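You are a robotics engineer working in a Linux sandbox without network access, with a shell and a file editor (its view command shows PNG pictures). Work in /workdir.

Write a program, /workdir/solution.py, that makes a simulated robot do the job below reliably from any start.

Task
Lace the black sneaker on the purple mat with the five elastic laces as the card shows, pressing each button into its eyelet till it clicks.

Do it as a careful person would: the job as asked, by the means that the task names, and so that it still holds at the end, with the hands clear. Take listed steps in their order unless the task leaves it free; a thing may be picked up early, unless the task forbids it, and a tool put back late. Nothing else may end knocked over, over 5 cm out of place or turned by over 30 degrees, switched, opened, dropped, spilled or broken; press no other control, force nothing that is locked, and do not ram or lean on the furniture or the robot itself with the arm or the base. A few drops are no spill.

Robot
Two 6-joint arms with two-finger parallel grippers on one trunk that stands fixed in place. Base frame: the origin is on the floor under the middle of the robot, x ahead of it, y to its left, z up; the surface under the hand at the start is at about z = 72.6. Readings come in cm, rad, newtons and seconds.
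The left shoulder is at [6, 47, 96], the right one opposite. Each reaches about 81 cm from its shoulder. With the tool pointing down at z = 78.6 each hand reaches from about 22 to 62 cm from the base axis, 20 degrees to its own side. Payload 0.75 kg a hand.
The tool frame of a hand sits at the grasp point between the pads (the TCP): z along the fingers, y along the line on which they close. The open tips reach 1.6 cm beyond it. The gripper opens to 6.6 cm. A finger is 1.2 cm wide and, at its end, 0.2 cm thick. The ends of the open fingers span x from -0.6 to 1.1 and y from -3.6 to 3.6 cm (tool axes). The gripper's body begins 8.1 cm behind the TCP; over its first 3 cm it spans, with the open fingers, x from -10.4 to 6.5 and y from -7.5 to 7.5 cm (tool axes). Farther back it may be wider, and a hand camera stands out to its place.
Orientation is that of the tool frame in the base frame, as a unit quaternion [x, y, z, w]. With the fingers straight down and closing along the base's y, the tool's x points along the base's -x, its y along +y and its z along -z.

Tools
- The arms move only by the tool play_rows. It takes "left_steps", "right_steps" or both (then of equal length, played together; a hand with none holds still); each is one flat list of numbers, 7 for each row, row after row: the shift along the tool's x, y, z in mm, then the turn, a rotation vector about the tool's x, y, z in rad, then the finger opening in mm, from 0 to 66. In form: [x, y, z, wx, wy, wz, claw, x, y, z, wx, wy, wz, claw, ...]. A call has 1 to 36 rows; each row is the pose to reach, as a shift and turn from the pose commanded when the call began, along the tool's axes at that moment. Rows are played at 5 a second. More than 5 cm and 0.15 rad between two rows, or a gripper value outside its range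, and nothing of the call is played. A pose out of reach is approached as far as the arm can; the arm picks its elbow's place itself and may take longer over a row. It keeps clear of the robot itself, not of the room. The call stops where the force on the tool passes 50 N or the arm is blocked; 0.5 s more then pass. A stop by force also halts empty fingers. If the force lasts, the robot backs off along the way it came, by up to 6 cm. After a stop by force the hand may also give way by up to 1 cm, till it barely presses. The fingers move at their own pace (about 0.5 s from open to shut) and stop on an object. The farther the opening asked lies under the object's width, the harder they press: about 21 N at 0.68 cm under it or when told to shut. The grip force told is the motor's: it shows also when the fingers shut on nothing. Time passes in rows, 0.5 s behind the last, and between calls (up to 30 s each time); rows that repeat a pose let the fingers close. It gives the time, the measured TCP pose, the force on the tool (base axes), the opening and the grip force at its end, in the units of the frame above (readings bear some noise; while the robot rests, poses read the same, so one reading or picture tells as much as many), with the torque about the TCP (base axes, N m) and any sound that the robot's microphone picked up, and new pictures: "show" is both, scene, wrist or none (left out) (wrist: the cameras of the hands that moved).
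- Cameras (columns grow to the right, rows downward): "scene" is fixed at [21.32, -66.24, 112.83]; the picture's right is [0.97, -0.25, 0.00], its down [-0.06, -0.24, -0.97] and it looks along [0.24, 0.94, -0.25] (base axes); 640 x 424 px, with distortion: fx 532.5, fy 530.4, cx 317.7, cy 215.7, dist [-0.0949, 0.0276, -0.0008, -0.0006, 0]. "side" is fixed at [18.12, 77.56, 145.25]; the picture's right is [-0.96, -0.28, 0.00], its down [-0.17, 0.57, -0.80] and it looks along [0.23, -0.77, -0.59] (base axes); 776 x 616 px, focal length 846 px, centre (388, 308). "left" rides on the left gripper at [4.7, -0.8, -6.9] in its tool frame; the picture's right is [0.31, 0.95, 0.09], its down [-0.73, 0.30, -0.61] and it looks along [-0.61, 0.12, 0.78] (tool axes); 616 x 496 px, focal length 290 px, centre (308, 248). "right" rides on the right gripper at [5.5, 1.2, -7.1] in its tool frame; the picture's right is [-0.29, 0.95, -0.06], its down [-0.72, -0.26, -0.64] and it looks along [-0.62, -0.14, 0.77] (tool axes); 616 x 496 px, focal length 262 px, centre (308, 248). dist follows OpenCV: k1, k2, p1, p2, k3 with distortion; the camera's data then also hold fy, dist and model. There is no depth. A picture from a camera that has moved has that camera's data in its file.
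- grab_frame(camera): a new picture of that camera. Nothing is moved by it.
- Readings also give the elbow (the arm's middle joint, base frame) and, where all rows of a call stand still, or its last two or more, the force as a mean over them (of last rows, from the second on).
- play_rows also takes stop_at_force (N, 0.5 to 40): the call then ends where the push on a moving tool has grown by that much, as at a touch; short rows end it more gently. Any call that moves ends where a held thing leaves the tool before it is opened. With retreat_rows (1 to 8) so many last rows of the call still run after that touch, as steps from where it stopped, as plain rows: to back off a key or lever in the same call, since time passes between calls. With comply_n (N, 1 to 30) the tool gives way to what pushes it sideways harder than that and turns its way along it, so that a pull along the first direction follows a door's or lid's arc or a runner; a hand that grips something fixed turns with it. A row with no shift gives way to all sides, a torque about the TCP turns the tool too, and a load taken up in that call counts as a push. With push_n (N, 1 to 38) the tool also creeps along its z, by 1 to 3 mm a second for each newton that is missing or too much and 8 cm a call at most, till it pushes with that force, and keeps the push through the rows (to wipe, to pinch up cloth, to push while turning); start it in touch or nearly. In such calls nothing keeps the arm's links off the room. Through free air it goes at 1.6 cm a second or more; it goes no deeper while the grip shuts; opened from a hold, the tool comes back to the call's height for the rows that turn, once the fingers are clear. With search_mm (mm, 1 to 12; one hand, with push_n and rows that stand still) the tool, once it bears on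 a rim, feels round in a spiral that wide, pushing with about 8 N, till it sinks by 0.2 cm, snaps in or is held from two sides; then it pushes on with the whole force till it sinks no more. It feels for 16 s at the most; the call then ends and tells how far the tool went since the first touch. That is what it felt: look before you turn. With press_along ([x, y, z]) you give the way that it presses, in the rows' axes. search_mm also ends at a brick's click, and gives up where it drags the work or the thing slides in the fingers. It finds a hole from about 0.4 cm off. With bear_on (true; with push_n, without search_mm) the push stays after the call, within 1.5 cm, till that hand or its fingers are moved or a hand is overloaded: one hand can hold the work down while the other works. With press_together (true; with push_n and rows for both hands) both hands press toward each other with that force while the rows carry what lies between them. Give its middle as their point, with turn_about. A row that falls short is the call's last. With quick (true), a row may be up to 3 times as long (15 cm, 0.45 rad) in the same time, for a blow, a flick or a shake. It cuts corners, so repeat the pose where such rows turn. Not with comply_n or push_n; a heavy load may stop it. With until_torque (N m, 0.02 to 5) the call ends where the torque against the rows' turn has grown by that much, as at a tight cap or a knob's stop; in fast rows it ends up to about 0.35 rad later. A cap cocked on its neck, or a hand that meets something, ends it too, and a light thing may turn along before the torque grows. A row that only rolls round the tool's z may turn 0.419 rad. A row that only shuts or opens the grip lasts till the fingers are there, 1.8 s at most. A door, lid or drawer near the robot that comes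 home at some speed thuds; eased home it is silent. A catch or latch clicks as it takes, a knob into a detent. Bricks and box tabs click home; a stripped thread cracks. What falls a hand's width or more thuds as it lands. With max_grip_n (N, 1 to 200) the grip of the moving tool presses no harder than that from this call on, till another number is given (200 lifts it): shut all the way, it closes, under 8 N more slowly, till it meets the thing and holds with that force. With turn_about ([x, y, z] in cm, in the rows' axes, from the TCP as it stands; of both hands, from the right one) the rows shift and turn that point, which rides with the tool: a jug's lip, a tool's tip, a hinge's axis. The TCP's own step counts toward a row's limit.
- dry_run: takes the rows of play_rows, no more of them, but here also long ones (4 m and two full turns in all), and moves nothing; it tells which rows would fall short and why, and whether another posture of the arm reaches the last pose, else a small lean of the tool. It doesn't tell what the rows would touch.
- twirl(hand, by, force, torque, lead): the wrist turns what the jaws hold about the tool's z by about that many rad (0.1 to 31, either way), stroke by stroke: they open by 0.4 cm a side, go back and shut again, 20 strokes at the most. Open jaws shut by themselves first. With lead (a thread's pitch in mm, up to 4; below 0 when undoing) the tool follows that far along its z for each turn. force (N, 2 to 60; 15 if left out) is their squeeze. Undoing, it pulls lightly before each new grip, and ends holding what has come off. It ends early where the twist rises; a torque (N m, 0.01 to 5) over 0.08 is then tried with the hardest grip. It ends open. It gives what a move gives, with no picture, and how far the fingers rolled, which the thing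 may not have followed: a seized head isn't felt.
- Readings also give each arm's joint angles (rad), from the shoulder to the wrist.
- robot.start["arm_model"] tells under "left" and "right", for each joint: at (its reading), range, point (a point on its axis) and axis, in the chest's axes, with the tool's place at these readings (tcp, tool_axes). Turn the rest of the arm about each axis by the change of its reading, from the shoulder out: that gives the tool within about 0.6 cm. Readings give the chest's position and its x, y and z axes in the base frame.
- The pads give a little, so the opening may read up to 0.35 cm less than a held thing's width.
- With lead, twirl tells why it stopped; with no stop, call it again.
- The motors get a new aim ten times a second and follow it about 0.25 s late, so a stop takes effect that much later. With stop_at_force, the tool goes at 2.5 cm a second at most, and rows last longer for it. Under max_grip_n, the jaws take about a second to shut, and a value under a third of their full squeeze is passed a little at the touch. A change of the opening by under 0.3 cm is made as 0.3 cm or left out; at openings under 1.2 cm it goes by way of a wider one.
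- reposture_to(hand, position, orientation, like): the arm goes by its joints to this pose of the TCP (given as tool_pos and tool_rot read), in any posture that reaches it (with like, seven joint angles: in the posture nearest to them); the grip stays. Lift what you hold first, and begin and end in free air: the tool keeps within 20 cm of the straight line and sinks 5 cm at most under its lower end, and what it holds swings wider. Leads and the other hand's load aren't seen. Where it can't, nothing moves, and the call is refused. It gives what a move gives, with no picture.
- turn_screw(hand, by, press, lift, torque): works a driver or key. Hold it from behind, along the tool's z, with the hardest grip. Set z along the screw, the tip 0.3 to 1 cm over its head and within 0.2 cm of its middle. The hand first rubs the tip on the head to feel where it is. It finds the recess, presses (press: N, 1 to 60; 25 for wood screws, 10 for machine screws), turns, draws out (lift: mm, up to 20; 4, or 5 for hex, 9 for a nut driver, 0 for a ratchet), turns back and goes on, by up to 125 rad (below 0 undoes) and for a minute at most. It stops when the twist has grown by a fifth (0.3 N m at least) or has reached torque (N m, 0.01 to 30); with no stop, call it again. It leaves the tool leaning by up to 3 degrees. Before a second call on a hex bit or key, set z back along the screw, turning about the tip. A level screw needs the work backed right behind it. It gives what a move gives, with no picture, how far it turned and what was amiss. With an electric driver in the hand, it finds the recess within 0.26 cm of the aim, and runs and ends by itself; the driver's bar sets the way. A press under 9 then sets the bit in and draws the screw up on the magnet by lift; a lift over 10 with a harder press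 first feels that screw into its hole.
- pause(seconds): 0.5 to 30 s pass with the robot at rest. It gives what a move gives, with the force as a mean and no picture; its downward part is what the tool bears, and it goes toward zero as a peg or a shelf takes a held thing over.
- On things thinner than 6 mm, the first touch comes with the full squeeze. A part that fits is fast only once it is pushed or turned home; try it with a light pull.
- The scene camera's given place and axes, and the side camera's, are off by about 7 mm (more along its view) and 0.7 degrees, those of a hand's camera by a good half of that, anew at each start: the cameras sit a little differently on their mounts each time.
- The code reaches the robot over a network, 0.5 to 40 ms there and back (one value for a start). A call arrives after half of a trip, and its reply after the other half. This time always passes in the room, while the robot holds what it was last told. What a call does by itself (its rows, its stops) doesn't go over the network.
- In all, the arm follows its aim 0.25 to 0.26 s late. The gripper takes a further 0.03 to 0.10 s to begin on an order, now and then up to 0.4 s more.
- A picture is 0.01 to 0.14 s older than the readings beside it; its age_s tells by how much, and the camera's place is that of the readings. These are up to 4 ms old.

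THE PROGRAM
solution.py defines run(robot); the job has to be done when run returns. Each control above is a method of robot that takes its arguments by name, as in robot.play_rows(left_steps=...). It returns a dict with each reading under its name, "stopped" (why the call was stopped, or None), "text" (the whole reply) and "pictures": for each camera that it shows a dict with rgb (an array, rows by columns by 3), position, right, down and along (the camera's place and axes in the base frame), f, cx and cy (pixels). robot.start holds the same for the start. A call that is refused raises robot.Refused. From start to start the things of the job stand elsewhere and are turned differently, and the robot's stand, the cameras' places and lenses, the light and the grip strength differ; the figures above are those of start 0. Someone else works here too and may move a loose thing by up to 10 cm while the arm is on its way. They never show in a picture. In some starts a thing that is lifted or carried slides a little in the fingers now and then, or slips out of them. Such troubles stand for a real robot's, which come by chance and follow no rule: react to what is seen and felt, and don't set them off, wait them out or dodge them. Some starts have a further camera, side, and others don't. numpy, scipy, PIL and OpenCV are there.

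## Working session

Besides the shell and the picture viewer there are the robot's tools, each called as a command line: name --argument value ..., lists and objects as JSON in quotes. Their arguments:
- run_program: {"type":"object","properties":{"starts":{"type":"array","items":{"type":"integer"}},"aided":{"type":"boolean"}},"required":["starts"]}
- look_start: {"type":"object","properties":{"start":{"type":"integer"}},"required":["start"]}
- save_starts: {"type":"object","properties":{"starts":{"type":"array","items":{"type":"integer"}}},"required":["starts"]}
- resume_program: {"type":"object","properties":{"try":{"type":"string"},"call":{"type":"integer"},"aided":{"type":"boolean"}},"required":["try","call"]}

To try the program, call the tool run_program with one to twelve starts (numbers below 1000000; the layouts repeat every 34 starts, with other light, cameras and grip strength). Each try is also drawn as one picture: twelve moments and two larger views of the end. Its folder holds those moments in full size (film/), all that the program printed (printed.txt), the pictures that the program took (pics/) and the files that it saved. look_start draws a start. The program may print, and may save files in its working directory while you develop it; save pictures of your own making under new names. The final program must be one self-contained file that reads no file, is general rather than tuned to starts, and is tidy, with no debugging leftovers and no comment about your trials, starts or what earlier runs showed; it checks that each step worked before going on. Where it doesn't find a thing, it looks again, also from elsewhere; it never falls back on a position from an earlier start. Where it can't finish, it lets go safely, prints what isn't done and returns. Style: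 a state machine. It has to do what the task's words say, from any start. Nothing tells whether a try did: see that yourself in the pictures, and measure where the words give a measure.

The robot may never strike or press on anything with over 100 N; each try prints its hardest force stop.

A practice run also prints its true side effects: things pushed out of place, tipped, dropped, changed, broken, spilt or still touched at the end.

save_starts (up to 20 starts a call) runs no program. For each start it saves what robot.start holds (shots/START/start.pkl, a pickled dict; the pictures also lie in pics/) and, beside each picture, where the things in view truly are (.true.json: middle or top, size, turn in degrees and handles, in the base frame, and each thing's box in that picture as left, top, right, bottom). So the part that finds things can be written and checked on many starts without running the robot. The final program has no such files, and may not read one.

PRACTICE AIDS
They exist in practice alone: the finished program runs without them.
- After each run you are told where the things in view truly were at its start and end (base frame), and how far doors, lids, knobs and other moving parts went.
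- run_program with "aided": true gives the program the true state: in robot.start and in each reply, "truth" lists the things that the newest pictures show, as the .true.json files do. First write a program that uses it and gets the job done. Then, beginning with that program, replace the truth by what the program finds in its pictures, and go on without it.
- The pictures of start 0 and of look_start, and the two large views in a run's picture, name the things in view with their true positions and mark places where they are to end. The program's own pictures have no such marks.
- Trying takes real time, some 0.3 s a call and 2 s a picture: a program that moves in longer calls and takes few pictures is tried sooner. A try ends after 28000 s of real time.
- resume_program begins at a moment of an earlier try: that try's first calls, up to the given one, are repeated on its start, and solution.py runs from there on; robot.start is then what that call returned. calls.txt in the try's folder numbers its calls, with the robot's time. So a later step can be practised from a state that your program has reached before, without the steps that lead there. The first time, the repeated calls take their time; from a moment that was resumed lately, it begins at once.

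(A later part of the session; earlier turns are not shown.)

```bash
cd /workdir; cat src/10_geometry* src/20_arm*
```

```text
import copy
import itertools

import cv2
import numpy as np
from scipy.ndimage import map_coordinates
from scipy.spatial.transform import Rotation

UP = np.array([0.0, 0.0, 1.0])


# ---------------------------------------------------------------- geometry (cm, rad)

def unit(v):
    v = np.asarray(v, float)
    return v / np.linalg.norm(v, axis=-1, keepdims=True)


def spin(vector):
    return Rotation.from_rotvec(vector).as_matrix()


def spin_of(matrix):
    return Rotation.from_matrix(matrix).as_rotvec()


def about_z(angle):
    c, s = np.cos(angle), np.sin(angle)
    return np.array([[c, -s, 0], [s, c, 0], [0, 0, 1.0]])


def about_y(angle):
    c, s = np.cos(angle), np.sin(angle)
    return np.array([[c, 0, s], [0, 1.0, 0], [-s, 0, c]])


def frame(axes=None, origin=(0, 0, 0)):
    pose = np.eye(4)
    if axes is not None:
        pose[:3, :3] = axes
    pose[:3, 3] = origin
    return pose


def axes_along(z, x_near=None):
    """Axes whose z is given and whose x lies as near as it can to x_near."""
    z = unit(z)
    x = np.eye(3)[np.argmin(abs(z))] if x_near is None else np.asarray(x_near, float)
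    x = unit(x - z * (x @ z))
    return np.column_stack([x, np.cross(z, x), z])


def inverse(pose):
    return frame(pose[:3, :3].T, -pose[:3, :3].T @ pose[:3, 3])


def carry(pose, points):
    return np.asarray(points, float) @ pose[:3, :3].T + pose[:3, 3]


def carry_all(poses, points):
    return points @ poses[:, :3, :3].transpose(0, 2, 1) + poses[:, None, :3, 3]


def shifted(pose, shift):
    return frame(pose[:3, :3], pose[:3, 3] + shift)


def between(a, b, part):
    turn = spin(part * spin_of(a[:3, :3].T @ b[:3, :3]))
    return frame(a[:3, :3] @ turn, a[:3, 3] + part * (b[:3, 3] - a[:3, 3]))


def offset(a, b):
    """Shift and turn that lead from pose a to pose b, in the outer axes."""
    return np.r_[b[:3, 3] - a[:3, 3], spin_of(b[:3, :3] @ a[:3, :3].T)]


def angle_between(a, b):
    return np.arccos(np.clip(unit(a) @ unit(b), -1, 1))


def turn_onto(a, b):
    """The smallest turn that takes direction a to direction b."""
    axis = np.cross(unit(a), unit(b))
    return spin(axis / max(np.linalg.norm(axis), 1e-9) * angle_between(a, b))


def heading(azimuth, tilt):
    """A direction that leans by tilt from straight down, toward azimuth."""
    return np.array([np.sin(tilt) * np.cos(azimuth), np.sin(tilt) * np.sin(azimuth), -np.cos(tilt)])


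# ---------------------------------------------------------------- the arms

UPPER_ARM, ELBOW_BEND, FOREARM, HAND = 30.585, 0.1960, 30.0, 19.97
JOINT_LOW = np.array([-3.0, -1.78, 0.10, -2.98, -1.78, -2.98])
JOINT_HIGH = np.array([3.0, 1.20, 3.05, 2.98, 2.14, 2.98])
STIFFNESS = np.array([260, 245, 300, 100, 110, 60]) * 100.0
LAG_DOUBT = np.array([1, 8, 4, 2.5, 2, 2, 1.5, 5, 3, 2.5, 3.5, 1]) / 1000

# In the tool frame: where the fingertips hold a thing, and balls (x, y, z, radius) that cover the shut hand.
NIP = np.array([0.33, 0.0, 1.24])
BALLS = np.array([[0.4, 0, 0.7, 1.2], [0.2, 0, -1.5, 2.0], [0, 1.3, -4, 2.0], [0, -1.3, -4, 2.0], [0, 2.6, -6.8, 2.4],
                  [0, -2.6, -6.8, 2.4], [1.2, 3.5, -9.3, 2.6], [1.2, -3.5, -9.3, 2.6], [-1.2, 3.5, -9.3, 2.6],
                  [-1.2, -3.5, -9.3, 2.6], [0, 0, -10, 3.5], [0, 0, -14, 3.5], [0, 0, -19, 4.0], [-8.6, 0, -11.7, 3.1],
                  [-5, 0, -12, 2.5], [5.6, 0, -8.2, 2.0]])


class Chain:
    """Kinematics of one arm. Its six joints are counted so that both arms turn the same way."""

    def __init__(self, shoulder, mirrored):
        self.shoulder = np.array(shoulder, float)
        self.signs = np.array([-1, 1, 1, -1, 1, -1]) if mirrored else np.ones(6)

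    def from_reading(self, angles):
        return np.delete(np.array(angles, float), 2) * self.signs

    def to_reading(self, q):
        return [float(a) for a in np.insert(q * self.signs, 2, 0.0)]

    def forward(self, q):
        waist = about_z(q[0])
        fore = waist @ about_y(q[1] + q[2])
        wrist = self.shoulder + UPPER_ARM * (waist @ about_y(q[1] + ELBOW_BEND))[:, 2] + FOREARM * fore[:, 2]
        axes = fore @ about_z(q[3]) @ about_y(q[4]) @ about_z(q[5])
        return frame(axes, wrist + HAND * axes[:, 2])

    def jacobian(self, q):
        here = self.forward(q)
        return np.column_stack([offset(here, self.forward(q + 1e-5 * e)) / 1e-5 for e in np.eye(6)])

    def place_wrist(self, wrist):
        """The first three joints for a place of the wrist; None beyond reach."""
        w = wrist - self.shoulder
        cosine = (w @ w - UPPER_ARM ** 2 - FOREARM ** 2) / (2 * UPPER_ARM * FOREARM)
        if abs(cosine) > 1:
            return None
        fold = np.arccos(cosine)
        lean = np.arctan2(np.hypot(w[0], w[1]), w[2]) - np.arctan2(FOREARM * np.sin(fold), UPPER_ARM + FOREARM * cosine)
        return np.array([np.arctan2(w[1], w[0]), lean - ELBOW_BEND, fold + ELBOW_BEND])

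    def postures(self, pose):
        """The joint angles within their ranges that give this pose."""
        arm = self.place_wrist(pose[:3, 3] - HAND * pose[:3, 2])
        if arm is None:
            return []
        m = (about_z(arm[0]) @ about_y(arm[1] + arm[2])).T @ pose[:3, :3]
        found = []
        for s in (1, -1):
            q = np.r_[arm, np.arctan2(s * m[1, 2], s * m[0, 2]), s * np.arccos(np.clip(m[2, 2], -1, 1)),
                      np.arctan2(s * m[2, 1], -s * m[2, 0])]
            if np.all(q > JOINT_LOW) and np.all(q < JOINT_HIGH):
                found.append(q)
        return found

    def follow(self, q, pose, point=(0, 0, 0), stiff=0.3):
        """Joints near q that put a point of the tool where it is in pose, and its axes about so."""
        grip = frame(None, point)
        weight = np.array([1, 1, 1, 6, 6, 6.0])
        start = q
        for _ in range(8):
            here = self.forward(q)
            jac = self.jacobian(q)
            jac[:3] += np.cross(jac[3:].T, here[:3, :3] @ np.asarray(point, float)).T
            a = np.vstack([weight[:, None] * jac, stiff * np.eye(6)])
            b = np.r_[weight * offset(here @ grip, pose @ grip), stiff * (start - q)]
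            step = np.linalg.lstsq(a, b, rcond=None)[0]
            q = np.clip(q + step * min(1.0, 0.3 / max(abs(step).max(), 1e-9)), JOINT_LOW, JOINT_HIGH)
            if abs(step).max() < 2e-4:
                break
        return q


class Hand:
    """What is known of one arm: its readings, its last command, its camera and its load."""

    def __init__(self, name, start):
        self.name, self.side = name, 1 if name == 'left' else -1
        shoulder = np.array(start['chest position']) + start['arm_model'][name]['point'][1]
        self.chain = Chain(shoulder, name == 'left')
        self.read(start)
        self.command = self.pose
        self.opening = min(6.6, self.gap)
        self.lag_fix, self.lag_doubt = np.zeros(12), np.diag(LAG_DOUBT ** 2)
        self.camera_fix = np.eye(4)
        self.view = None
        self.held, self.grasped, self.sightings = None, None, []
        self.shoe = None

    def read(self, reply):
        name = self.name
        if name + '_tool_pos' in reply:
            self.pose = frame(Rotation.from_quat(reply[name + '_tool_rot']).as_matrix(), reply[name + '_tool_pos'])
            self.q = self.chain.from_reading(reply[name + '_joint angles'])
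            self.gap = reply[name + '_finger_gap']
            self.force = np.array(reply[name + '_contact_force'])

    def holds(self):
        return self.opening == 0 and 0.7 < self.gap < 1.5

    def lag(self, q, way):
        """How far each joint rests behind its command; way is from -1 (it falls) to 1 (it rises)."""
        load = np.sin(q[1] + ELBOW_BEND) + 0.6 * np.sin(q[1] + q[2])
        middle = np.array([0, -0.005 - 0.03 * max(load - 1, -0.15), 0.001, 0, 0, 0])
        half = np.array([0.0025, 0.004 + 0.012 * load, 0.008, 0.0035, 0.0045, 0.002])
        return middle + self.lag_fix[:6] + way * (half + self.lag_fix[6:])

    def commands(self, path):
        """The joint commands that make the arm go along path in spite of its friction."""
        steps = np.diff([self.q, *path], axis=0)
        ways = np.clip(steps / 0.002, -1, 1)
        return [q + self.lag(q, way) for q, way in zip(path, ways)], ways[-1]

    def jacobian_at(self, point):
        jac = self.chain.jacobian(self.q)
        jac[:3] += np.cross(jac[3:].T, self.pose[:3, :3] @ np.asarray(point, float)).T
        return jac

    def step(self, shift, point, turn=(0, 0, 0)):
        """The joint step for a small shift of a point of the tool, mostly by the joints that stick least."""
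        weight = np.array([1, 1, 1, 3, 3, 3.0])
        a = np.vstack([weight[:, None] * self.jacobian_at(point), np.diag([2, 3, 3, 1, 1, 1.0])])
        return np.linalg.lstsq(a, np.r_[weight * np.r_[shift, turn], np.zeros(6)], rcond=None)[0]

    def flex(self, force, point):
        """How far the commands must lie beyond the joints for a point of the tool to press with this force."""
        return self.jacobian_at(point)[:3].T @ force / STIFFNESS

    def learn_lag(self, before, goal, way):
        """After a free move, fit the lag to what the joints did (a Kalman filter)."""
        change = min(1.0, 0.02 + 1.2 * np.linalg.norm((goal - before)[1:3]) + 0.3 * np.linalg.norm((goal - before)[3:]))
        self.lag_doubt += change * (0.5 * np.diag(LAG_DOUBT ** 2) - 0.5 * self.lag_doubt)
        jac = self.chain.jacobian(self.q)
        moved = abs(self.q - before) > 0.0025
        driven = moved | (abs(way) == 1)
        effect = jac @ np.hstack([np.diag(driven * 1.0), np.diag(way * driven)])
        noise = np.diag([0.035 ** 2] * 3 + [0.004 ** 2] * 3) + (jac * np.where(driven, 0, 0.0015 ** 2)) @ jac.T
        gain = self.lag_doubt @ effect.T @ np.linalg.inv(effect @ self.lag_doubt @ effect.T + noise)
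        self.lag_fix += gain @ jac @ np.clip(goal - self.q, -0.02, 0.02)
        self.lag_doubt -= gain @ effect @ self.lag_doubt


class Setback(Exception):
    """A step did not end as planned."""


class Rig:
    """Both arms, moved along paths of joint angles."""

    def __init__(self, robot):
        self.robot = robot
        self.left, self.right = Hand('left', robot.start), Hand('right', robot.start)
        self.hands = (self.left, self.right)
        self.clicked = False
        self.take(robot.start)

    def other(self, hand):
        return self.right if hand is self.left else self.left

    def take(self, reply):
        self.clicked |= any(word in str(reply.get('heard')) for word in ('snap', 'click'))
        for hand in self.hands:
            hand.read(reply)
            picture = (reply.get('pictures') or {}).get(hand.name)
            if picture is not None:
                hand.view = View(picture, hand)
        return reply

    def look(self, hand):
        self.take(self.robot.grab_frame(camera=hand.name))
        return hand.view

    def play(self, poses, look):
        """One call: commanded poses, row by row, for each hand in poses."""
        steps, before = {}, {hand: hand.q for hand in poses}
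        for hand, rows in poses.items():
            rows = [inverse(hand.command) @ pose for pose in rows]
            steps[hand.name + '_steps'] = [float(x) for p in rows for x in (*10 * p[:3, 3], *spin_of(p[:3, :3]), 10 * hand.opening)]
        reply = self.take(self.robot.play_rows(**steps, show='wrist' if look else 'none'))
        for hand, rows in poses.items():
            way = np.sign(hand.q - before[hand])
            hand.command = hand.chain.forward(hand.q + hand.lag(hand.q, way)) if reply['stopped'] else rows[-1]
        if reply['stopped']:
            raise Setback(f'a move was stopped ({reply["stopped"]})')

    def move(self, paths, rest=1, look=False, free=True, flex=0.0):
        """Take the hands along their paths, which are equally long. free: they touch nothing."""
        before = {hand: hand.q for hand in paths}
        rows, ways = {}, {}
        for hand, path in paths.items():
            commands, ways[hand] = hand.commands(path)
            rows[hand] = [hand.command] + [hand.chain.forward(q + flex) for q in commands]
        fine = {hand: [] for hand in paths}
        for k in range(len(next(iter(paths.values())))):
            gaps = np.array([offset(r[k], r[k + 1]) for r in rows.values()])
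            parts = 1 + int(max(np.linalg.norm(gaps[:, :3], axis=1).max() / 4.5, np.linalg.norm(gaps[:, 3:], axis=1).max() / 0.14))
            for hand, r in rows.items():
                fine[hand] += [between(r[k], r[k + 1], (i + 1) / parts) for i in range(parts)]
        for r in fine.values():
            r += [r[-1]] * rest
        count = len(next(iter(fine.values())))
        for first in range(0, count, 36):
            self.play({hand: r[first:first + 36] for hand, r in fine.items()}, look and first + 36 >= count)
        for hand, path in paths.items():
            if free:
                hand.learn_lag(before[hand], path[-1], ways[hand])

    def go(self, hand, *poses, pace=2.0, **options):
        """Go along straight lines through poses, pace cm a row."""
        q, here, path = hand.q, hand.pose, []
        for pose in poses:
            gap = offset(here, pose)
            count = 1 + int(max(np.linalg.norm(gap[:3]) / pace, np.linalg.norm(gap[3:]) / 0.1))
            for k in range(count):
                q = hand.chain.follow(q, between(here, pose, (k + 1) / count), NIP)
                path.append(q)
            here = pose
        self.move({hand: path}, **options)

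    def swing(self, hand, goal, **options):
        """Go to a posture by the joints, with the fingertips on a straight line."""
        self.move({hand: swing_path(hand.chain, hand.q, goal)}, **options)

    def swing_both(self, goals, **options):
        """Both hands go to their postures; the distance between their fingertips changes evenly."""
        count = max(rows_for(hand.chain, hand.q, goals[hand]) for hand in self.hands)
        part = np.linspace(0, 1, count + 1)[1:, None]
        (a0, a1), (b0, b1) = [(nip_of(hand.chain, hand.q), nip_of(hand.chain, goals[hand])) for hand in self.hands]
        middle = ((1 - part) * (a0 + b0) + part * (a1 + b1)) / 2
        span = (1 - part) * np.linalg.norm(a0 - b0) + part * np.linalg.norm(a1 - b1)
        half = span / 2 * unit((1 - part) * unit(a0 - b0) + part * unit(a1 - b1))
        self.move({hand: swing_path(hand.chain, hand.q, goals[hand], track)
                   for hand, track in zip(self.hands, (middle + half, middle - half))}, **options)

    def nudge(self, hand, goal, point=NIP, **options):
        """A short exact move that puts a point of the tool where it is at the tool pose goal."""
        shift = carry(goal, point) - carry(hand.pose, point)
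        step = hand.step(shift, point, offset(hand.pose, goal)[3:])
        count = 1 + int(np.linalg.norm(shift) / 0.6)
        self.move({hand: [hand.q + step * (k + 1) / count for k in range(count)]}, **options)

    def grip(self, hand, opening, look=False):
        """Open or shut the fingers, with the joints unstrained so that they stay where they are."""
        hand.opening = opening
        self.move({hand: [hand.q]}, rest=4, look=look, free=False)


def nip_of(chain, q):
    return carry(chain.forward(q), NIP)


def rows_for(chain, start, goal):
    return 1 + int(max(np.linalg.norm(nip_of(chain, goal) - nip_of(chain, start)) / 2.5, abs(goal - start)[3:].sum() / 0.16))


def swing_path(chain, start, goal, track=None):
    """Joints that turn the wrist evenly from start to goal while the fingertips go straight, or along track."""
    if track is None:
        track = np.linspace(nip_of(chain, start), nip_of(chain, goal), rows_for(chain, start, goal) + 1)[1:]
    ease = np.array([1, 1, 1, 0.3, 0.3, 0])
    path = []
    for k, place in enumerate(track):
        q = start + (k + 1) / len(track) * (goal - start)
        for _ in range(4):
            jac = chain.jacobian(q)[:3] * ease
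            q = q + ease * (jac.T @ np.linalg.solve(jac @ jac.T + 2 * np.eye(3), place - nip_of(chain, q)))
            q = np.clip(q, JOINT_LOW, JOINT_HIGH)
        path.append(q)
    return path


def room_between(a, b):
    """The free space between two hands at these tool poses."""
    apart = np.linalg.norm(carry(a, BALLS[:, :3])[:, None] - carry(b, BALLS[:, :3]), axis=-1)
    return (apart - BALLS[:, 3] - BALLS[:, 3, None]).min()
```

```bash
cd /workdir; cat src/30_vision* 
```

```text
# ---------------------------------------------------------------- shapes

def turned(profile, count=24):
    """Points of a body that is round about z, from (radius, height) pairs."""
    a = np.linspace(0, 2 * np.pi, count, endpoint=False)
    return np.array([[r * np.cos(t), r * np.sin(t), z] for r, z in profile for t in a])


def finger_corners(gap, side, length):
    """The wedge at a finger's end, in the tool frame."""
    return np.array([[x, side * (gap / 2 + y), TIP_Z - back] for back in (0, length)
                     for x in (-0.08 - 0.36 * back, 0.91 + 0.20 * back) for y in (0.097 * back, 0.16 + 0.44 * back)])


TIP_X, TIP_Z = 0.415, 1.48

# A button's frame sits in the middle of its head; z points along the stud.
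HEAD_RADIUS, HEAD_HALF, STUD_LENGTH = 0.55, 0.6, 0.7
STUD_END = np.array([0, 0, HEAD_HALF + STUD_LENGTH])
STUD = turned([(0.21, 0.6), (0.21, 1.17), (0.11, 1.3)], 16)
HEAD = turned([(0.36, -0.60), (0.49, -0.545), (0.55, -0.41), (0.55, 0.6)], 32)

# Middles and outward axes of the eyelets' faces: the left row from the toe up, then the right row.
# The shoe's frame has x toward the heel and z up.
EYELETS = np.array([[-5.447, 2.115, 1.998], [-3.605, 2.312, 2.538], [-1.673, 2.427, 3.146], [0.160, 2.479, 3.701],
                    [2.157, 2.587, 4.135], [-5.411, -1.896, 1.979], [-3.475, -2.086, 2.544], [-1.692, -2.200, 3.077],
                    [0.133, -2.250, 3.585], [2.127, -2.314, 4.024]])
EYELET_AXES = unit([[-0.180, 0.136, 0.974], [-0.176, 0.192, 0.965], [-0.153, 0.296, 0.943], [-0.128, 0.445, 0.886],
                    [-0.110, 0.553, 0.826], [-0.157, -0.175, 0.972], [-0.147, -0.258, 0.955], [-0.118, -0.376, 0.919],
                    [-0.086, -0.553, 0.828], [-0.104, -0.645, 0.757]])
HOLE = turned([(0.265, HEAD_HALF)])

# The block's frame lies in the middle of its buttons' heads, with x along its row of slots and z up.
SLOTS = 3.5 * np.arange(-2, 3)
SPAN = {'white': 4.2, 'orange': 5.1, 'blue': 5.43}

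# Mixes of red, green and blue in which a button is brighter than whatever lies around it.
TINTS = {'blue': [-1.0, 0.7, 0.3], 'orange': [1.0, -1.2, -0.2]}


# ---------------------------------------------------------------- pictures

def behind(eye, points, middle, radius):
    """Which points a ball hides from the eye."""
    along = unit(points - eye) @ (middle - eye)
    return (along > 0) & (along < np.linalg.norm(points - eye, axis=-1)) & (np.sum((middle - eye) ** 2) - along ** 2 < radius ** 2)


class View:
    """A hand camera's picture, placed by the arm's readings."""

    def __init__(self, picture, hand):
        self.rgb = picture['rgb']
        self.f, self.centre = picture['f'], np.array([picture['cx'], picture['cy']])
        self.gap = hand.gap
        axes = Rotation.from_matrix(np.column_stack([picture['right'], picture['down'], picture['along']])).as_matrix()
        self.mount = inverse(hand.pose) @ frame(axes, picture['position'])
        self.layers, self.screens = {}, []
        self.place(hand.pose, hand.camera_fix)

    def place(self, tool, camera_fix):
        self.tool, self.camera_fix = tool, camera_fix
        self.pose = tool @ camera_fix @ self.mount
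        self.eye = self.pose[:3, 3]
        return self

    def in_hand(self, camera_fix=None):
        """The same picture, placed in the tool's frame."""
        return copy.copy(self).place(np.eye(4), self.camera_fix if camera_fix is None else camera_fix)

    def layer(self, name):
        if name not in self.layers:
            rgb = self.rgb.astype(np.float32)
            if name in TINTS:
                image = rgb @ np.float32(TINTS[name])
            elif name in (0, 1, 2):
                image = rgb[..., name]
            else:
                image = rgb.min(axis=2) if name == 'white' else -rgb.max(axis=2) if name == 'dark' else -rgb.mean(axis=2)
            self.layers[name] = cv2.GaussianBlur(image, (0, 0), 0.7)
        return self.layers[name]

    def depth(self, points):
        return (np.asarray(points) - self.eye) @ self.pose[:3, 2]

    def project(self, points):
        p = (np.asarray(points) - self.eye) @ self.pose[:3, :3]
        return p[..., :2] / np.maximum(p[..., 2:], 0.5) * self.f + self.centre

    def ray(self, uv):
        uv = (np.asarray(uv, float) - self.centre) / self.f
        return unit(np.concatenate([uv, np.ones_like(uv[..., :1])], axis=-1) @ self.pose[:3, :3].T)

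    def at_height(self, uv, z):
        ray = self.ray(uv)
        return self.eye + ray * ((z - self.eye[2]) / np.minimum(ray[..., 2], -0.05))[..., None]

    def sample(self, name, uv, outside=None):
        mode = {'mode': 'nearest'} if outside is None else {'cval': outside}
        return map_coordinates(self.layer(name), [uv[..., 1], uv[..., 0]], order=1, **mode)

    def fall(self, name, inner, outer):
        """By how much a layer falls from inner to outer; 'any' counts every change of colour."""
        if name == 'any':
            return np.sqrt(sum(self.fall(channel, inner, outer) ** 2 for channel in range(3)) / 2)
        return self.sample(name, inner) - self.sample(name, outer)

    def inside(self, points, margin=3):
        uv = self.project(points)
        size = np.array(self.rgb.shape[1::-1])
        return (self.depth(points) > 2) & np.all((uv > margin) & (uv < size - 1 - margin), axis=-1)

    def clear(self, points, margin=0.06):
        """Which points are in the picture and not behind the hand's own fingers or the screens (balls in the tool frame)."""
        back = inverse(self.tool)
        eye, ends = carry(back, self.eye), carry(back, points)
        seen = self.inside(points)
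        for side in (-1, 1):
            walls = np.array([[0, 0, 1], [1, 0, 0.20], [-1, 0, 0.36], [0, -side, -0.097], [0, side, 0.44]])
            limits = walls @ [0, side * self.gap / 2, TIP_Z] + np.array([0, 0.91, 0.08, 0, 0.16]) + margin
            rate = (ends - eye) @ walls.T
            part = (limits - walls @ eye) / np.where(abs(rate) < 1e-9, 1e-9, rate)
            enter = np.where(rate < 0, part, 0).max(axis=-1)
            leave = np.where(rate >= 0, part, 1).min(axis=-1)
            seen &= enter >= np.minimum(leave, 1)
        for middle, radius in self.screens:
            seen &= ~behind(eye, ends, middle, radius)
        return seen

    def outline(self, points, spacing=2.5):
        """Points along the outline of a convex body, and the outward directions there in the picture."""
        uv = self.project(points)
        hull = cv2.convexHull(uv.astype(np.float32), returnPoints=False).ravel()
        hull = np.r_[hull, hull[0]]
        edges = np.diff(uv[hull], axis=0)
        run = np.r_[0, np.cumsum(np.linalg.norm(edges, axis=1) + 1e-9)]
        count = int(np.clip(run[-1] / spacing, 12, 160))
        at = (np.arange(count) + 0.5) / count * run[-1]
        k = np.searchsorted(run, at) - 1
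        part = ((at - run[k]) / np.diff(run)[k])[:, None]
        depth = self.depth(points)[:, None]
        part = part * depth[hull[k]] / (part * depth[hull[k]] + (1 - part) * depth[hull[k + 1]])
        rim = points[hull[k]] + part * (points[hull[k + 1]] - points[hull[k]])
        normals = unit(edges[k][:, ::-1] * [1, -1] + 1e-9)
        return rim, normals * np.sign(((self.project(rim) - uv.mean(axis=0)) * normals).sum(axis=1))[:, None]

    def edges(self, name, uv, normals, reach):
        """Along each normal, where the layer falls most steeply, and by how much."""
        along = np.arange(-reach - 1, reach + 1.01, 0.25)
        line = uv[:, None] + along[:, None] * normals[:, None]
        fall = self.fall(name, line[:, :-8], line[:, 8:])
        best = fall.argmax(axis=1)
        k = np.clip(best, 1, fall.shape[1] - 2)
        a, b, c = (fall[np.arange(len(uv)), k + i] for i in (-1, 0, 1))
        place = along[k + 4] + 0.125 * np.clip((a - c) / np.minimum(a - 2 * b + c, -1e-6), -1, 1)
        return place, np.where(best == k, b, 0.0)


class Fit:
    """A pose fitted to outlines, with its information matrix and how well each part was seen."""

    def __init__(self, pose, information, support, counts):
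        self.pose, self.information, self.support, self.counts = pose, information, support, counts


def fit_outlines(parts, guess, sigma, reaches, expected=None, mask=None):
    """Move a rigid body till its outlines lie on the edges in the pictures.

    parts: (view, layer, points of a convex part in the body's frame); sigma: how far the body may
    lie from expected, along and about its own axes; mask(view, points): which points can be seen.
    """
    pose, expected = guess, guess if expected is None else expected
    prior = np.diag(1 / np.asarray(sigma, float) ** 2)
    for reach in reaches:
        information, support, counts = prior.copy(), [], []
        error = inverse(pose) @ expected
        pull = prior @ np.r_[error[:3, 3], spin_of(error[:3, :3])]
        for view, layer, points in parts:
            rim, normals = view.outline(carry(pose, points))
            seen = view.clear(rim) if mask is None else mask(view, rim)
            rim, normals = rim[seen], normals[seen]
            counts.append(len(rim))
            if len(rim) < 4:
                support.append(0.0)
                continue
            uv = view.project(rim)
            place, fall = view.edges(layer, uv, normals, reach)
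            good = fall > np.clip(0.25 * np.percentile(fall, 75), 4, 14)
            weight = good / (1 + (place / (0.3 * reach)) ** 2) / 0.6 ** 2
            support.append(float(np.mean(good & (abs(place) < 1.0))))
            slope = np.column_stack([((view.project(rim + 0.01 * axis) - uv) * normals).sum(axis=1) / 0.01
                                     for axis in pose[:3, :3].T])
            jac = np.hstack([slope, np.cross(carry(inverse(pose), rim), slope)])
            information += (jac.T * weight) @ jac
            pull += (jac.T * weight) @ place
        step = np.linalg.solve(information, pull)
        pose = pose @ frame(spin(step[3:]), step[:3])
    return Fit(pose, information, np.array(support), np.array(counts))


def find_camera_fix(views):
    """From pictures of the open fingers: how the camera truly sits on the hand, and how well that fits."""
    views = [view.in_hand(np.eye(4)) for view in views]
    eye = views[0].eye
    start = frame(None, eye)
    parts = [(view, 'dark', finger_corners(view.gap, side, 3.2) - eye) for view in views for side in (-1, 1)]
    axes = axes_along([TIP_X, 0, TIP_Z] - eye)
    ticks = np.arange(-1.3, 1.31, 0.1)
    across = np.array(list(itertools.product(ticks, ticks))) @ axes[:, :2].T
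    found = []
    for depth in np.arange(-2.0, 2.01, 0.2):
        total = np.zeros(len(across))
        for view, layer, points in parts:
            rim, normals = view.outline(points + eye + depth * axes[:, 2], 5.0)
            keep = rim[:, 2] - depth * axes[2, 2] > TIP_Z - 2.4
            uv = view.project(rim[keep] + across[:, None])
            fall = view.fall(layer, uv - 2.5 * normals[keep], uv + 2.5 * normals[keep])
            total += np.tanh(fall / 50).mean(axis=1)
        found.append((total.max(), shifted(start, depth * axes[:, 2] + across[total.argmax()])))
    fits = []
    for _, pose in sorted(found, key=lambda f: -f[0])[:6]:
        def near_tip(view, points, lift=pose[2, 3] - eye[2]):
            return view.inside(points) & (points[..., 2] - lift > TIP_Z - 2.4)
        fits.append(fit_outlines(parts, pose, [0.6] * 3 + [0.007] * 3, (4, 3, 2, 2, 2), start, near_tip))
    fit = max(fits, key=lambda f: f.support.mean())
    return inverse(fit.pose @ inverse(start)), min(fit.support[0::2].max(), fit.support[1::2].max())
```

```bash
cd /workdir; cat src/40_find* src/50_post*
```

```text
# ---------------------------------------------------------------- finding things

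# How a band on the block differs from the wood beside it, in log red, green and blue.
BAND_ON_WOOD = {'white': [0.07, 0.27, 0.55], 'orange': [0.02, -0.33, -0.9], 'blue': [-1.05, -0.3, 0.45]}


def search_block(view, middle, radius, slots, azimuths, cell=0.175):
    """Where the block lies around middle: its frame, the match from 0 to 1 and the colour in each slot.

    slots: for each slot the colours that it may hold, with None for an empty one.
    """
    ticks = np.arange(-radius - 10, radius + 10, cell)
    ground = middle + np.stack(np.meshgrid(ticks, ticks, [0.0]), axis=-1)[:, :, 0]
    uv = view.project(ground).astype(np.float32)
    plan = cv2.remap(np.log(view.rgb.astype(np.float32) + 12), uv[..., 0], uv[..., 1], cv2.INTER_LINEAR)
    plan[~view.clear(ground)] = 0
    bright = np.log(np.percentile(view.rgb[..., 0], 90) + 12)
    length, flank, half = round(4.2 / cell), round(1.4 / cell), (len(ticks) - 1) / 2
    within = np.hypot(ticks, ticks[:, None]) < radius
    best = (-1.0, None, None)
    for azimuth in azimuths:
        turn = cv2.getRotationMatrix2D((half, half), np.degrees(azimuth), 1)
        strips = cv2.blur(cv2.warpAffine(plan, turn, plan.shape[:2]), (2, length))
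        red, green, blue = np.moveaxis(strips, -1, 0)
        not_wood = (4 * np.maximum(0.3 - (red - blue), 0) + 4 * np.maximum(0.1 - (green - blue), 0)
                    + 2 * np.maximum(bright - 0.6 - red, 0))
        match = {}
        for colour in set().union(*slots):
            sides = []
            for way in (flank, -flank):
                change = strips - np.roll(strips, way, axis=1)
                if colour is None:
                    value = 0.45 - np.linalg.norm(change, axis=-1)
                else:
                    sign = np.float32(BAND_ON_WOOD[colour])
                    part = change @ sign / (sign @ sign)
                    value = np.minimum(part, 1) - np.linalg.norm(change - part[..., None] * sign, axis=-1) / np.linalg.norm(sign)
                sides.append(value - np.roll(not_wood, way, axis=1))
            match[colour] = cv2.blur(cv2.dilate(np.maximum(np.minimum(*sides), 0), np.ones((1, 5))), (3, 1))
        values = [np.array([np.roll(match[c], -round(x / cell), axis=1) for c in colours]) for x, colours in zip(SLOTS, slots)]
        total = sum(v.max(axis=0) for v in values) * within / len(slots)
        row, column = np.unravel_index(total.argmax(), total.shape)
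        if total[row, column] > best[0]:
            spot = middle + np.r_[(cv2.invertAffineTransform(turn) @ [column, row, 1] - half) * cell, 0]
            best = (total[row, column], frame(about_z(azimuth), spot),
                    [colours[v[:, row, column].argmax()] for v, colours in zip(values, slots)])
    return best[1], best[0], best[2]


def stand(slot, colour, end):
    """The frame of a button in the block, in the block's frame; end is 1 on the left and -1 on the right."""
    return frame(axes_along(-UP, [0, 1, 0]), [SLOTS[slot], end * SPAN[colour] / 2, 0])


def fit_block(views, guess, colours, taken, sigma, loose):
    """The pose of the block from the outlines of its buttons and holes; also which of them were seen well."""
    marks = [(view, slot, end) for view in views for slot in range(len(SLOTS)) for end in (1, -1)]
    parts = [(view, 'hole' if slot in taken else colours[slot], carry(stand(slot, colours[slot], end), HOLE if slot in taken else HEAD))
             for view, slot, end in marks]
    pose = guess
    if loose:
        pose = climb(outline_score(parts, pose, 0.25), pose, np.minimum(sigma, loose * np.array([1, 1, 1.5, 0.06, 0.06, 0.1])))
    fit = fit_outlines(parts, pose, sigma, (3, 3, 2, 2), guess)
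    fit.seen = [(slot, end) for (view, slot, end), support in zip(marks, fit.support) if view is views[-1] and support > 0.5]
    return fit


def climb(score, pose, sigma, rounds=5, count=400):
    """Search near pose for the best score, by ever closer random tries along and about its axes."""
    random = np.random.default_rng(0)
    sigma = np.asarray(sigma, float)
    mean, spread = np.zeros(6), sigma
    for _ in range(rounds):
        tries = mean + spread * random.standard_normal((count, 6))
        poses = np.tile(np.eye(4), (count, 1, 1))
        poses[:, :3, :3], poses[:, :3, 3] = spin(tries[:, 3:]), tries[:, :3]
        values = score(pose @ poses) - 0.004 * ((tries / sigma) ** 2).sum(axis=1)
        best = tries[np.argsort(-values)[:count // 20]]
        mean, spread = best.mean(axis=0), 1.2 * best.std(axis=0) + 0.03 * sigma
    return pose @ frame(spin(mean[3:]), mean[:3])


def outline_score(parts, pose, width, mask=None):
    """A function that tells for poses near pose how well the parts' outlines lie on edges."""
    rims = []
    for view, layer, points in parts:
        rim, normals = view.outline(carry(pose, points), 4.0)
        seen = view.clear(rim) if mask is None else mask(view, rim)
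        pixels = max(1.2, width * view.f / view.depth(rim).mean())
        rims.append((view, layer, carry(inverse(pose), rim[seen]), pixels * normals[seen]))
    count = max(1, sum(len(r[2]) for r in rims))

    def score(poses):
        total = np.zeros(len(poses))
        for view, layer, rim, outward in rims:
            uv = view.project(carry_all(poses, rim))
            total += np.tanh(view.fall(layer, uv - outward, uv + outward) / (25 if layer == 'any' else 60)).sum(axis=1)
        return total / count
    return score


def find_rings(view):
    """Places in the picture of dark discs inside a bright rim."""
    grey = cv2.resize(view.rgb.min(axis=2), None, fx=2, fy=2, interpolation=cv2.INTER_CUBIC)
    grey = cv2.GaussianBlur(grey, (0, 0), 0.8)
    seen = []
    for level in np.geomspace(30, 230, 18):
        contours, tree = cv2.findContours((grey > level).astype(np.uint8), cv2.RETR_CCOMP, cv2.CHAIN_APPROX_NONE)
        for k, contour in enumerate(contours):
            if tree[0, k, 3] >= 0 and 8 <= len(contour) <= 200:
                m = cv2.moments(contour)
                box = np.sqrt(max(m['mu20'] * m['mu02'] - m['mu11'] ** 2, 0))
                if m['m00'] > 6 and m['m00'] ** 2 > 0.96 * 4 * np.pi * box > 5 * (m['mu20'] + m['mu02']):
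                    seen.append([m['m10'] / m['m00'] / 2 - 0.25, m['m01'] / m['m00'] / 2 - 0.25])
    seen = np.reshape(seen, (-1, 2))
    return seen[(np.linalg.norm(seen[:, None] - seen, axis=-1) < 1.2).sum(axis=1) >= 3]


def seat(k):
    """The frame of a button that sits in eyelet k, in the shoe's frame; its x points to the toe."""
    return frame(axes_along(-EYELET_AXES[k], [-1, 0, 0]), EYELETS[k] + HEAD_HALF * EYELET_AXES[k])


def shoe_marks(view, pose, laced):
    """The eyelets that face the camera and the buttons in the shoe, as (eyelet, layer, points)."""
    marks, eye = [], carry(inverse(pose), view.eye)
    for k in range(len(EYELETS)):
        facing = unit(eye - EYELETS[k]) @ EYELET_AXES[k]
        if k not in laced and any(behind(eye, EYELETS[k], seat(n)[:3, 3], 0.7) for n in laced):
            continue
        if k in laced and facing > 0:
            marks.append((k, laced[k], carry(seat(k), HEAD)))
        elif facing > 0.3:
            marks.append((k, 'hole', carry(seat(k), HOLE)))
    return marks


def search_shoe(view, guess, laced, reach, turn):
    """Poses of the shoe near guess at which its eyelets and buttons meet rings and colours."""
    scale = view.f / max(view.depth(carry(guess, EYELETS)).mean(), 8.0)
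    free = np.full(view.rgb.shape[:2], 255, np.uint8)
    rings = np.round(find_rings(view)).astype(int).clip(0, np.array(free.shape[::-1]) - 1)
    free[rings[:, 1], rings[:, 0]] = 0
    view.layers['ring'] = np.exp(-(cv2.distanceTransform(free, cv2.DIST_L2, 5) / (0.45 * scale)) ** 2)
    for colour in set(laced.values()):
        tinted = np.clip(view.layer(colour) / 25 - (4 if colour == 'white' else 0.6), 0, 1)
        view.layers['spot ' + colour] = (cv2.GaussianBlur(tinted, (0, 0), 0.3 * scale)
                                         - 0.7 * cv2.GaussianBlur(tinted, (0, 0), 1.0 * scale)) * 1.5
    spots = [('spot ' + laced[k], seat(k)[:3, 3]) if k in laced else ('ring', EYELETS[k]) for k in range(len(EYELETS))]

    def score(poses):
        return sum(view.sample(layer, view.project(carry_all(poses, point[None])), 0.0)[:, 0] for layer, point in spots) / len(spots)

    ticks = np.arange(-reach, reach + 0.01, 0.45)
    shifts = np.array(list(itertools.product(ticks, ticks, (-1.0, 0, 1.0) if reach > 3 else (0,))))
    middle = frame(None, EYELETS.mean(axis=0))
    found = []
    for angle in np.arange(-turn, turn + 0.001, 0.1):
        poses = np.tile(guess @ middle @ frame(about_z(angle)) @ inverse(middle), (len(shifts), 1, 1))
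        poses[:, :3, 3] += shifts
        values = score(poses)
        found += [(values[k], poses[k]) for k in np.argsort(-values)[:12]]
    picks = []
    for _, pose in sorted(found, key=lambda f: -f[0]):
        apart = [np.linalg.norm(view.project(carry(pose, EYELETS)) - view.project(carry(p, EYELETS)), axis=1).mean() for p in picks]
        if len(picks) < 4 and min(apart, default=np.inf) > scale:
            picks.append(pose)
    return [climb(lambda poses: score(poses @ inverse(middle)), pose @ middle, [0.4, 0.4, 0.8, 0.03, 0.03, 0.05]) @ inverse(middle)
            for pose in picks]


def fit_shoe(views, guess, laced, sigma, loose=0.15):
    """The pose of the shoe from the outlines of its eyelets and buttons; also which of them were seen well."""
    middle = frame(None, EYELETS.mean(axis=0))
    marks = [(view, *mark) for view in views for mark in shoe_marks(view, guess, laced)]
    parts = [(view, layer, points - middle[:3, 3]) for view, _, layer, points in marks]
    pose = guess @ middle
    if loose:
        pose = climb(outline_score(parts, pose, 0.12), pose, np.minimum(sigma, loose * np.array([1, 1, 1.5, 0.1, 0.1, 0.1])))
    fit = fit_outlines(parts, pose, sigma, (2.5, 2, 1.5, 1.5), guess @ middle)
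    fit.pose = fit.pose @ inverse(middle)
    fit.seen = sorted({k for (view, k, _, _), support in zip(marks, fit.support) if view is views[-1] and support > 0.6})
    fit.missed = sorted({k for (_, k, _, _), support, count in zip(marks, fit.support, fit.counts) if count >= 10 and support < 0.35})
    fit.score = np.sum((fit.support - 0.45) * np.minimum(fit.counts / 12, 1) * (fit.counts >= 4))
    return fit


def find_shoe(view, guess, laced, reach, turn):
    """The best fit of the shoe near guess; its lead tells how much better it is than any that takes one eyelet for another."""
    def fit_at(pose):
        fit = fit_shoe([view], pose, laced, min(1.0, reach / 3) * np.array([1, 1, 1, 0.08, 0.08, 0.1]))
        fit.score -= 0.5 * (shoe_gap(fit.pose, guess) / reach) ** 2
        return fit

    fits = [fit_at(pose) for pose in [guess, *search_shoe(view, guess, laced, reach, turn)]]
    best = max(fits, key=lambda fit: fit.score)
    row = (EYELETS[4] - EYELETS[0] + EYELETS[9] - EYELETS[5]) / 8
    fits += [fit_at(best.pose @ frame(None, shift)) for shift in (row, -row)]
    best = max(fits, key=lambda fit: fit.score)
    spots = view.project(carry(best.pose, EYELETS))
    pitch = np.linalg.norm(spots[4] - spots[0]) / 4
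    rivals = [fit.score for fit in fits if np.median(np.linalg.norm(view.project(carry(fit.pose, EYELETS)) - spots, axis=1)) > pitch / 2]
    best.lead = best.score - max(rivals, default=0)
    return best


def shoe_gap(a, b):
    """How far the eyelets lie apart at two poses of the shoe."""
    return np.linalg.norm(carry(a, EYELETS) - carry(b, EYELETS), axis=1).mean()


def scan(view, score, pose, reach, step, depths, count):
    """The best poses, each apart from the others, among shifts of pose across and along the line of sight."""
    axes = axes_along(pose[:3, 3] - view.eye)
    ticks = np.arange(-reach, reach + 0.001, step)
    shifts = np.array(list(itertools.product(ticks, ticks, depths)))
    poses = np.tile(pose, (len(shifts), 1, 1))
    poses[:, :3, 3] += shifts @ axes.T
    values, best = score(poses) - 0.05 * (shifts[:, :2] ** 2).sum(axis=1) / reach ** 2, []
    while len(best) < count and values.max() > -np.inf:
        best.append(values.argmax())
        values[np.linalg.norm(shifts[:, :2] - shifts[best[-1], :2], axis=1) < 0.3] = -np.inf
    return poses[best]


def fit_hanging(view, colour, guess, reach):
    """The pose of a button that hangs on its band with the stud up."""
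    parts = [(view, 'any' if colour == 'white' else colour, HEAD)]
    poses = scan(view, outline_score(parts, guess, 0.15), guess, reach, 0.1, reach * np.array([-0.5, 0, 0.5]), 6)
    fits = [fit_outlines(parts, pose, [1, 1, 1, 0.05, 0.05, 0.01], (4, 3, 2, 2, 1.5)) for pose in poses]
    return max(fits, key=lambda fit: fit.support[0] - 0.1 * np.sum((fit.pose[:3, 3] - guess[:3, 3]) ** 2) / reach ** 2)


def fit_held(view, colour, guess, slide):
    """The pose in the tool frame of a button between the fingers, which may have slid so far from guess."""
    view = view.in_hand()
    view.gap, view.screens = 2 * HEAD_RADIUS, []
    parts = [(view, 'any' if colour == 'white' else colour, HEAD)]
    across = unit(np.cross(guess[:3, 3] - view.eye, [0, 1, 0]))
    shifts = np.arange(-slide, slide + 0.001, 0.03)
    poses = np.array([shifted(guess, shift * across) for shift in shifts])
    pose = poses[np.argmax(outline_score(parts, guess, 0.07)(poses) - 0.12 * abs(shifts))]
    head = cv2.convexHull(view.project(carry(pose, 1.12 * HEAD)).astype(np.float32))

    def in_sight(view, points):
        seen = view.clear(points)
        if np.linalg.norm(carry(inverse(pose), points)[:, :2], axis=1).mean() < 0.38:
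            seen &= [cv2.pointPolygonTest(head, (float(u), float(v)), False) < 0 for u, v in view.project(points)]
        return seen

    return fit_outlines(parts + [(view, 'any', STUD)], pose, [0.06, 0.06, 0.06, 0.01, 0.06, 0.01], (2.5, 2, 1.5, 1.5), mask=in_sight)


# ---------------------------------------------------------------- choosing postures

def grip_frame(lean):
    """Where a button is to sit in the tool frame when its stud leans by this angle toward the camera."""
    axes = about_y(lean)
    return frame(axes, np.array([TIP_X, 0, TIP_Z]) - (HEAD_HALF - 0.17 - 0.5 * np.sin(lean)) * axes[:, 2])


def lifted(button, height):
    return button @ frame(None, [0, 0, -height])


def strain(q):
    """How near a posture is to a stretched arm, a straight wrist or the end of a joint."""
    near = [(0.85 - q[2]) / 0.1, (0.55 - q[4]) / 0.15, (abs(q[3]) - 2.6) / 0.3, *(0.12 - np.minimum(q - JOINT_LOW, JOINT_HIGH - q)) / 0.06]
    return np.sum(np.maximum(near, 0) ** 2)


def best_posture(hand, choices):
    """Among (cost, tool pose, label), the one with the least cost and strain, as (total, joints, label)."""
    found = [(cost + strain(q), q, label) for cost, pose, label in choices for q in hand.chain.postures(pose) if q[4] > 0]
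    if not found:
        raise Setback(f'the {hand.name} hand cannot reach the place')
    return min(found, key=lambda f: f[0])


def leaned(pose, most):
    """Choices of tool poses that lean by up to so much about the fingertips."""
    nip = frame(None, NIP)
    ticks = np.linspace(-most, most, 5)
    return [((a * a + b * b) / 0.1 ** 2, pose @ nip @ frame(spin([a, b, 0])) @ inverse(nip), None) for a in ticks for b in ticks]


def posture_near(hand, pose, most=0.3):
    return best_posture(hand, leaned(pose, most))[1]


def pointing(place, azimuth, tilt, camera_side):
    return frame(axes_along(heading(azimuth, tilt), camera_side), place) @ frame(None, -NIP)


def stance(hand, place, inward, tilt, camera_side=(-1, 0.3, -0.5)):
    """The posture with the fingertips at place, pointing inward by so much from ahead; y counts toward the hand's own side."""
    mirror = np.array([1, hand.side, 1])
    return posture_near(hand, pointing(mirror * place, -hand.side * inward, tilt, mirror * camera_side))


def finger_room(tool, points, gap):
    """The free space between these points and the fingers."""
    x, y, z = carry(inverse(tool), points).T
    back = TIP_Z - z
    return np.max([-back, x - 0.91 - 0.2 * back, (-0.08 - 0.36 * back - x) / 1.06, (abs(y) - gap / 2 - 0.16 - 0.44 * back) / 1.09], axis=0).min()


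def shoe_room(tool, shoe):
    """The free space between a hand's body and the shoe, the table, or what stands behind the heel."""
    x, y, z = carry(inverse(shoe) @ tool, BALLS[2:, :3]).T
    off_shoe = np.hypot(np.maximum(abs(y) - 3.5, 0), np.maximum(z - np.minimum(5, 3.8 + 0.3 * x), 0))
    return (np.min([off_shoe, z + 1.5, 16 - x], axis=0) - BALLS[2:, 3]).min()


def lack(room, wanted, scale):
    return (max(wanted - room, 0) / scale) ** 2


def seat_for(hand, held, shoe, k, laced):
    """How a hand best puts its button into eyelet k: the cost, and the button's pose in the shoe's frame."""
    heads = np.vstack([carry(shoe @ seat(n), HEAD[::2]) for n in laced]) if laced else None
    choices = []
    for yaw, tilt in itertools.product(np.arange(-0.6, 1.21, 0.15), (0, 0.06, 0.12, 0.18, -0.08)):
        pose = seat(k) @ frame(about_z(hand.side * yaw) @ about_y(-tilt), STUD_END) @ frame(None, -STUD_END)
        tool = shoe @ pose @ inverse(held)
        cost = (yaw / 0.7) ** 2 + (tilt / 0.07) ** 2 + (lack(finger_room(tool, heads, 1.5), 0.45, 0.12) if laced else 0)
        choices.append((cost, shoe @ lifted(pose, 1.0) @ inverse(held), pose))
    cost, _, pose = best_posture(hand, choices)
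    return cost, pose


def waiting_pose(hand, k, colour, partner, button):
    """Where a hand waits beside eyelet k, clear of the partner's tool that holds the other button; all in the shoe's frame."""
    choices = []
    for out, ahead, up in itertools.product((-0.4, 0.4, 1.2), (-1.2, 0, 1.2), (2.6, 3.4)):
        place = EYELETS[k] + [ahead, hand.side * out, up + 0.3 * ahead]
        stretch = lack(SPAN[colour] - np.linalg.norm(place - button[:3, 3]), 0, 0.9) + (3.4 - up) / 2
        for inward, tilt, roll in itertools.product(np.arange(1.2, 2.3, 0.25), (0.6, 0.8, 1.0, 1.2), (-0.5, 0, 0.5)):
            tool = pointing(place, -hand.side * inward, tilt, [-1, 0, roll])
            cost = (stretch + lack(room_between(tool, partner), 2.5, 0.5) + lack(shoe_room(tool, np.eye(4)), 1.5, 0.5)
                    + tilt ** 2 + roll ** 2)
            choices.append((cost, hand.shoe @ tool, tool))
    return best_posture(hand, sorted(choices, key=lambda c: c[0])[:300])[2]


def vantage(tools, points):
    """The shift of the hands from these tool poses that gives their cameras the best sight of the points."""
    around = 1.5 * np.array([[1, 0, 0], [-1, 0, 0], [0, 1, 0], [0, -1, 0]])

    def cost(shift):
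        views = [copy.copy(hand.view).place(shifted(tool, shift), hand.camera_fix) for hand, tool in tools.items()]
        for view, hand in zip(views, tools):
            view.gap, view.screens = max(hand.opening, 2 * HEAD_RADIUS), []
        return sum(1 - view.clear(points[:, None] + around).mean() for view in views) + 0.03 * np.linalg.norm(shift)

    return min(np.array(list(itertools.product((-8, -6, -4, -2, 0), (-2, 0, 2, 4), (4.0, 6.5, 9)))), key=cost)


def likeliest_hole(misses):
    """Where to aim next, beside the hole as it is seen, after the stud has met the rim at these places."""
    ticks = np.arange(-0.6, 0.61, 0.05)
    places = np.array(list(itertools.product(ticks, ticks)))

    def enters(spots):
        return 0.9 / (1 + np.exp((np.linalg.norm(places - spots[:, None], axis=-1) - 0.17) / 0.04))

    belief = (1 + np.sum((places / [0.2, 0.16]) ** 2, axis=1)) ** -2.5
    belief *= np.prod(1 - enters(np.reshape(misses, (-1, 2))), axis=0)
    return places[np.argmax(enters(places) @ belief)]
```

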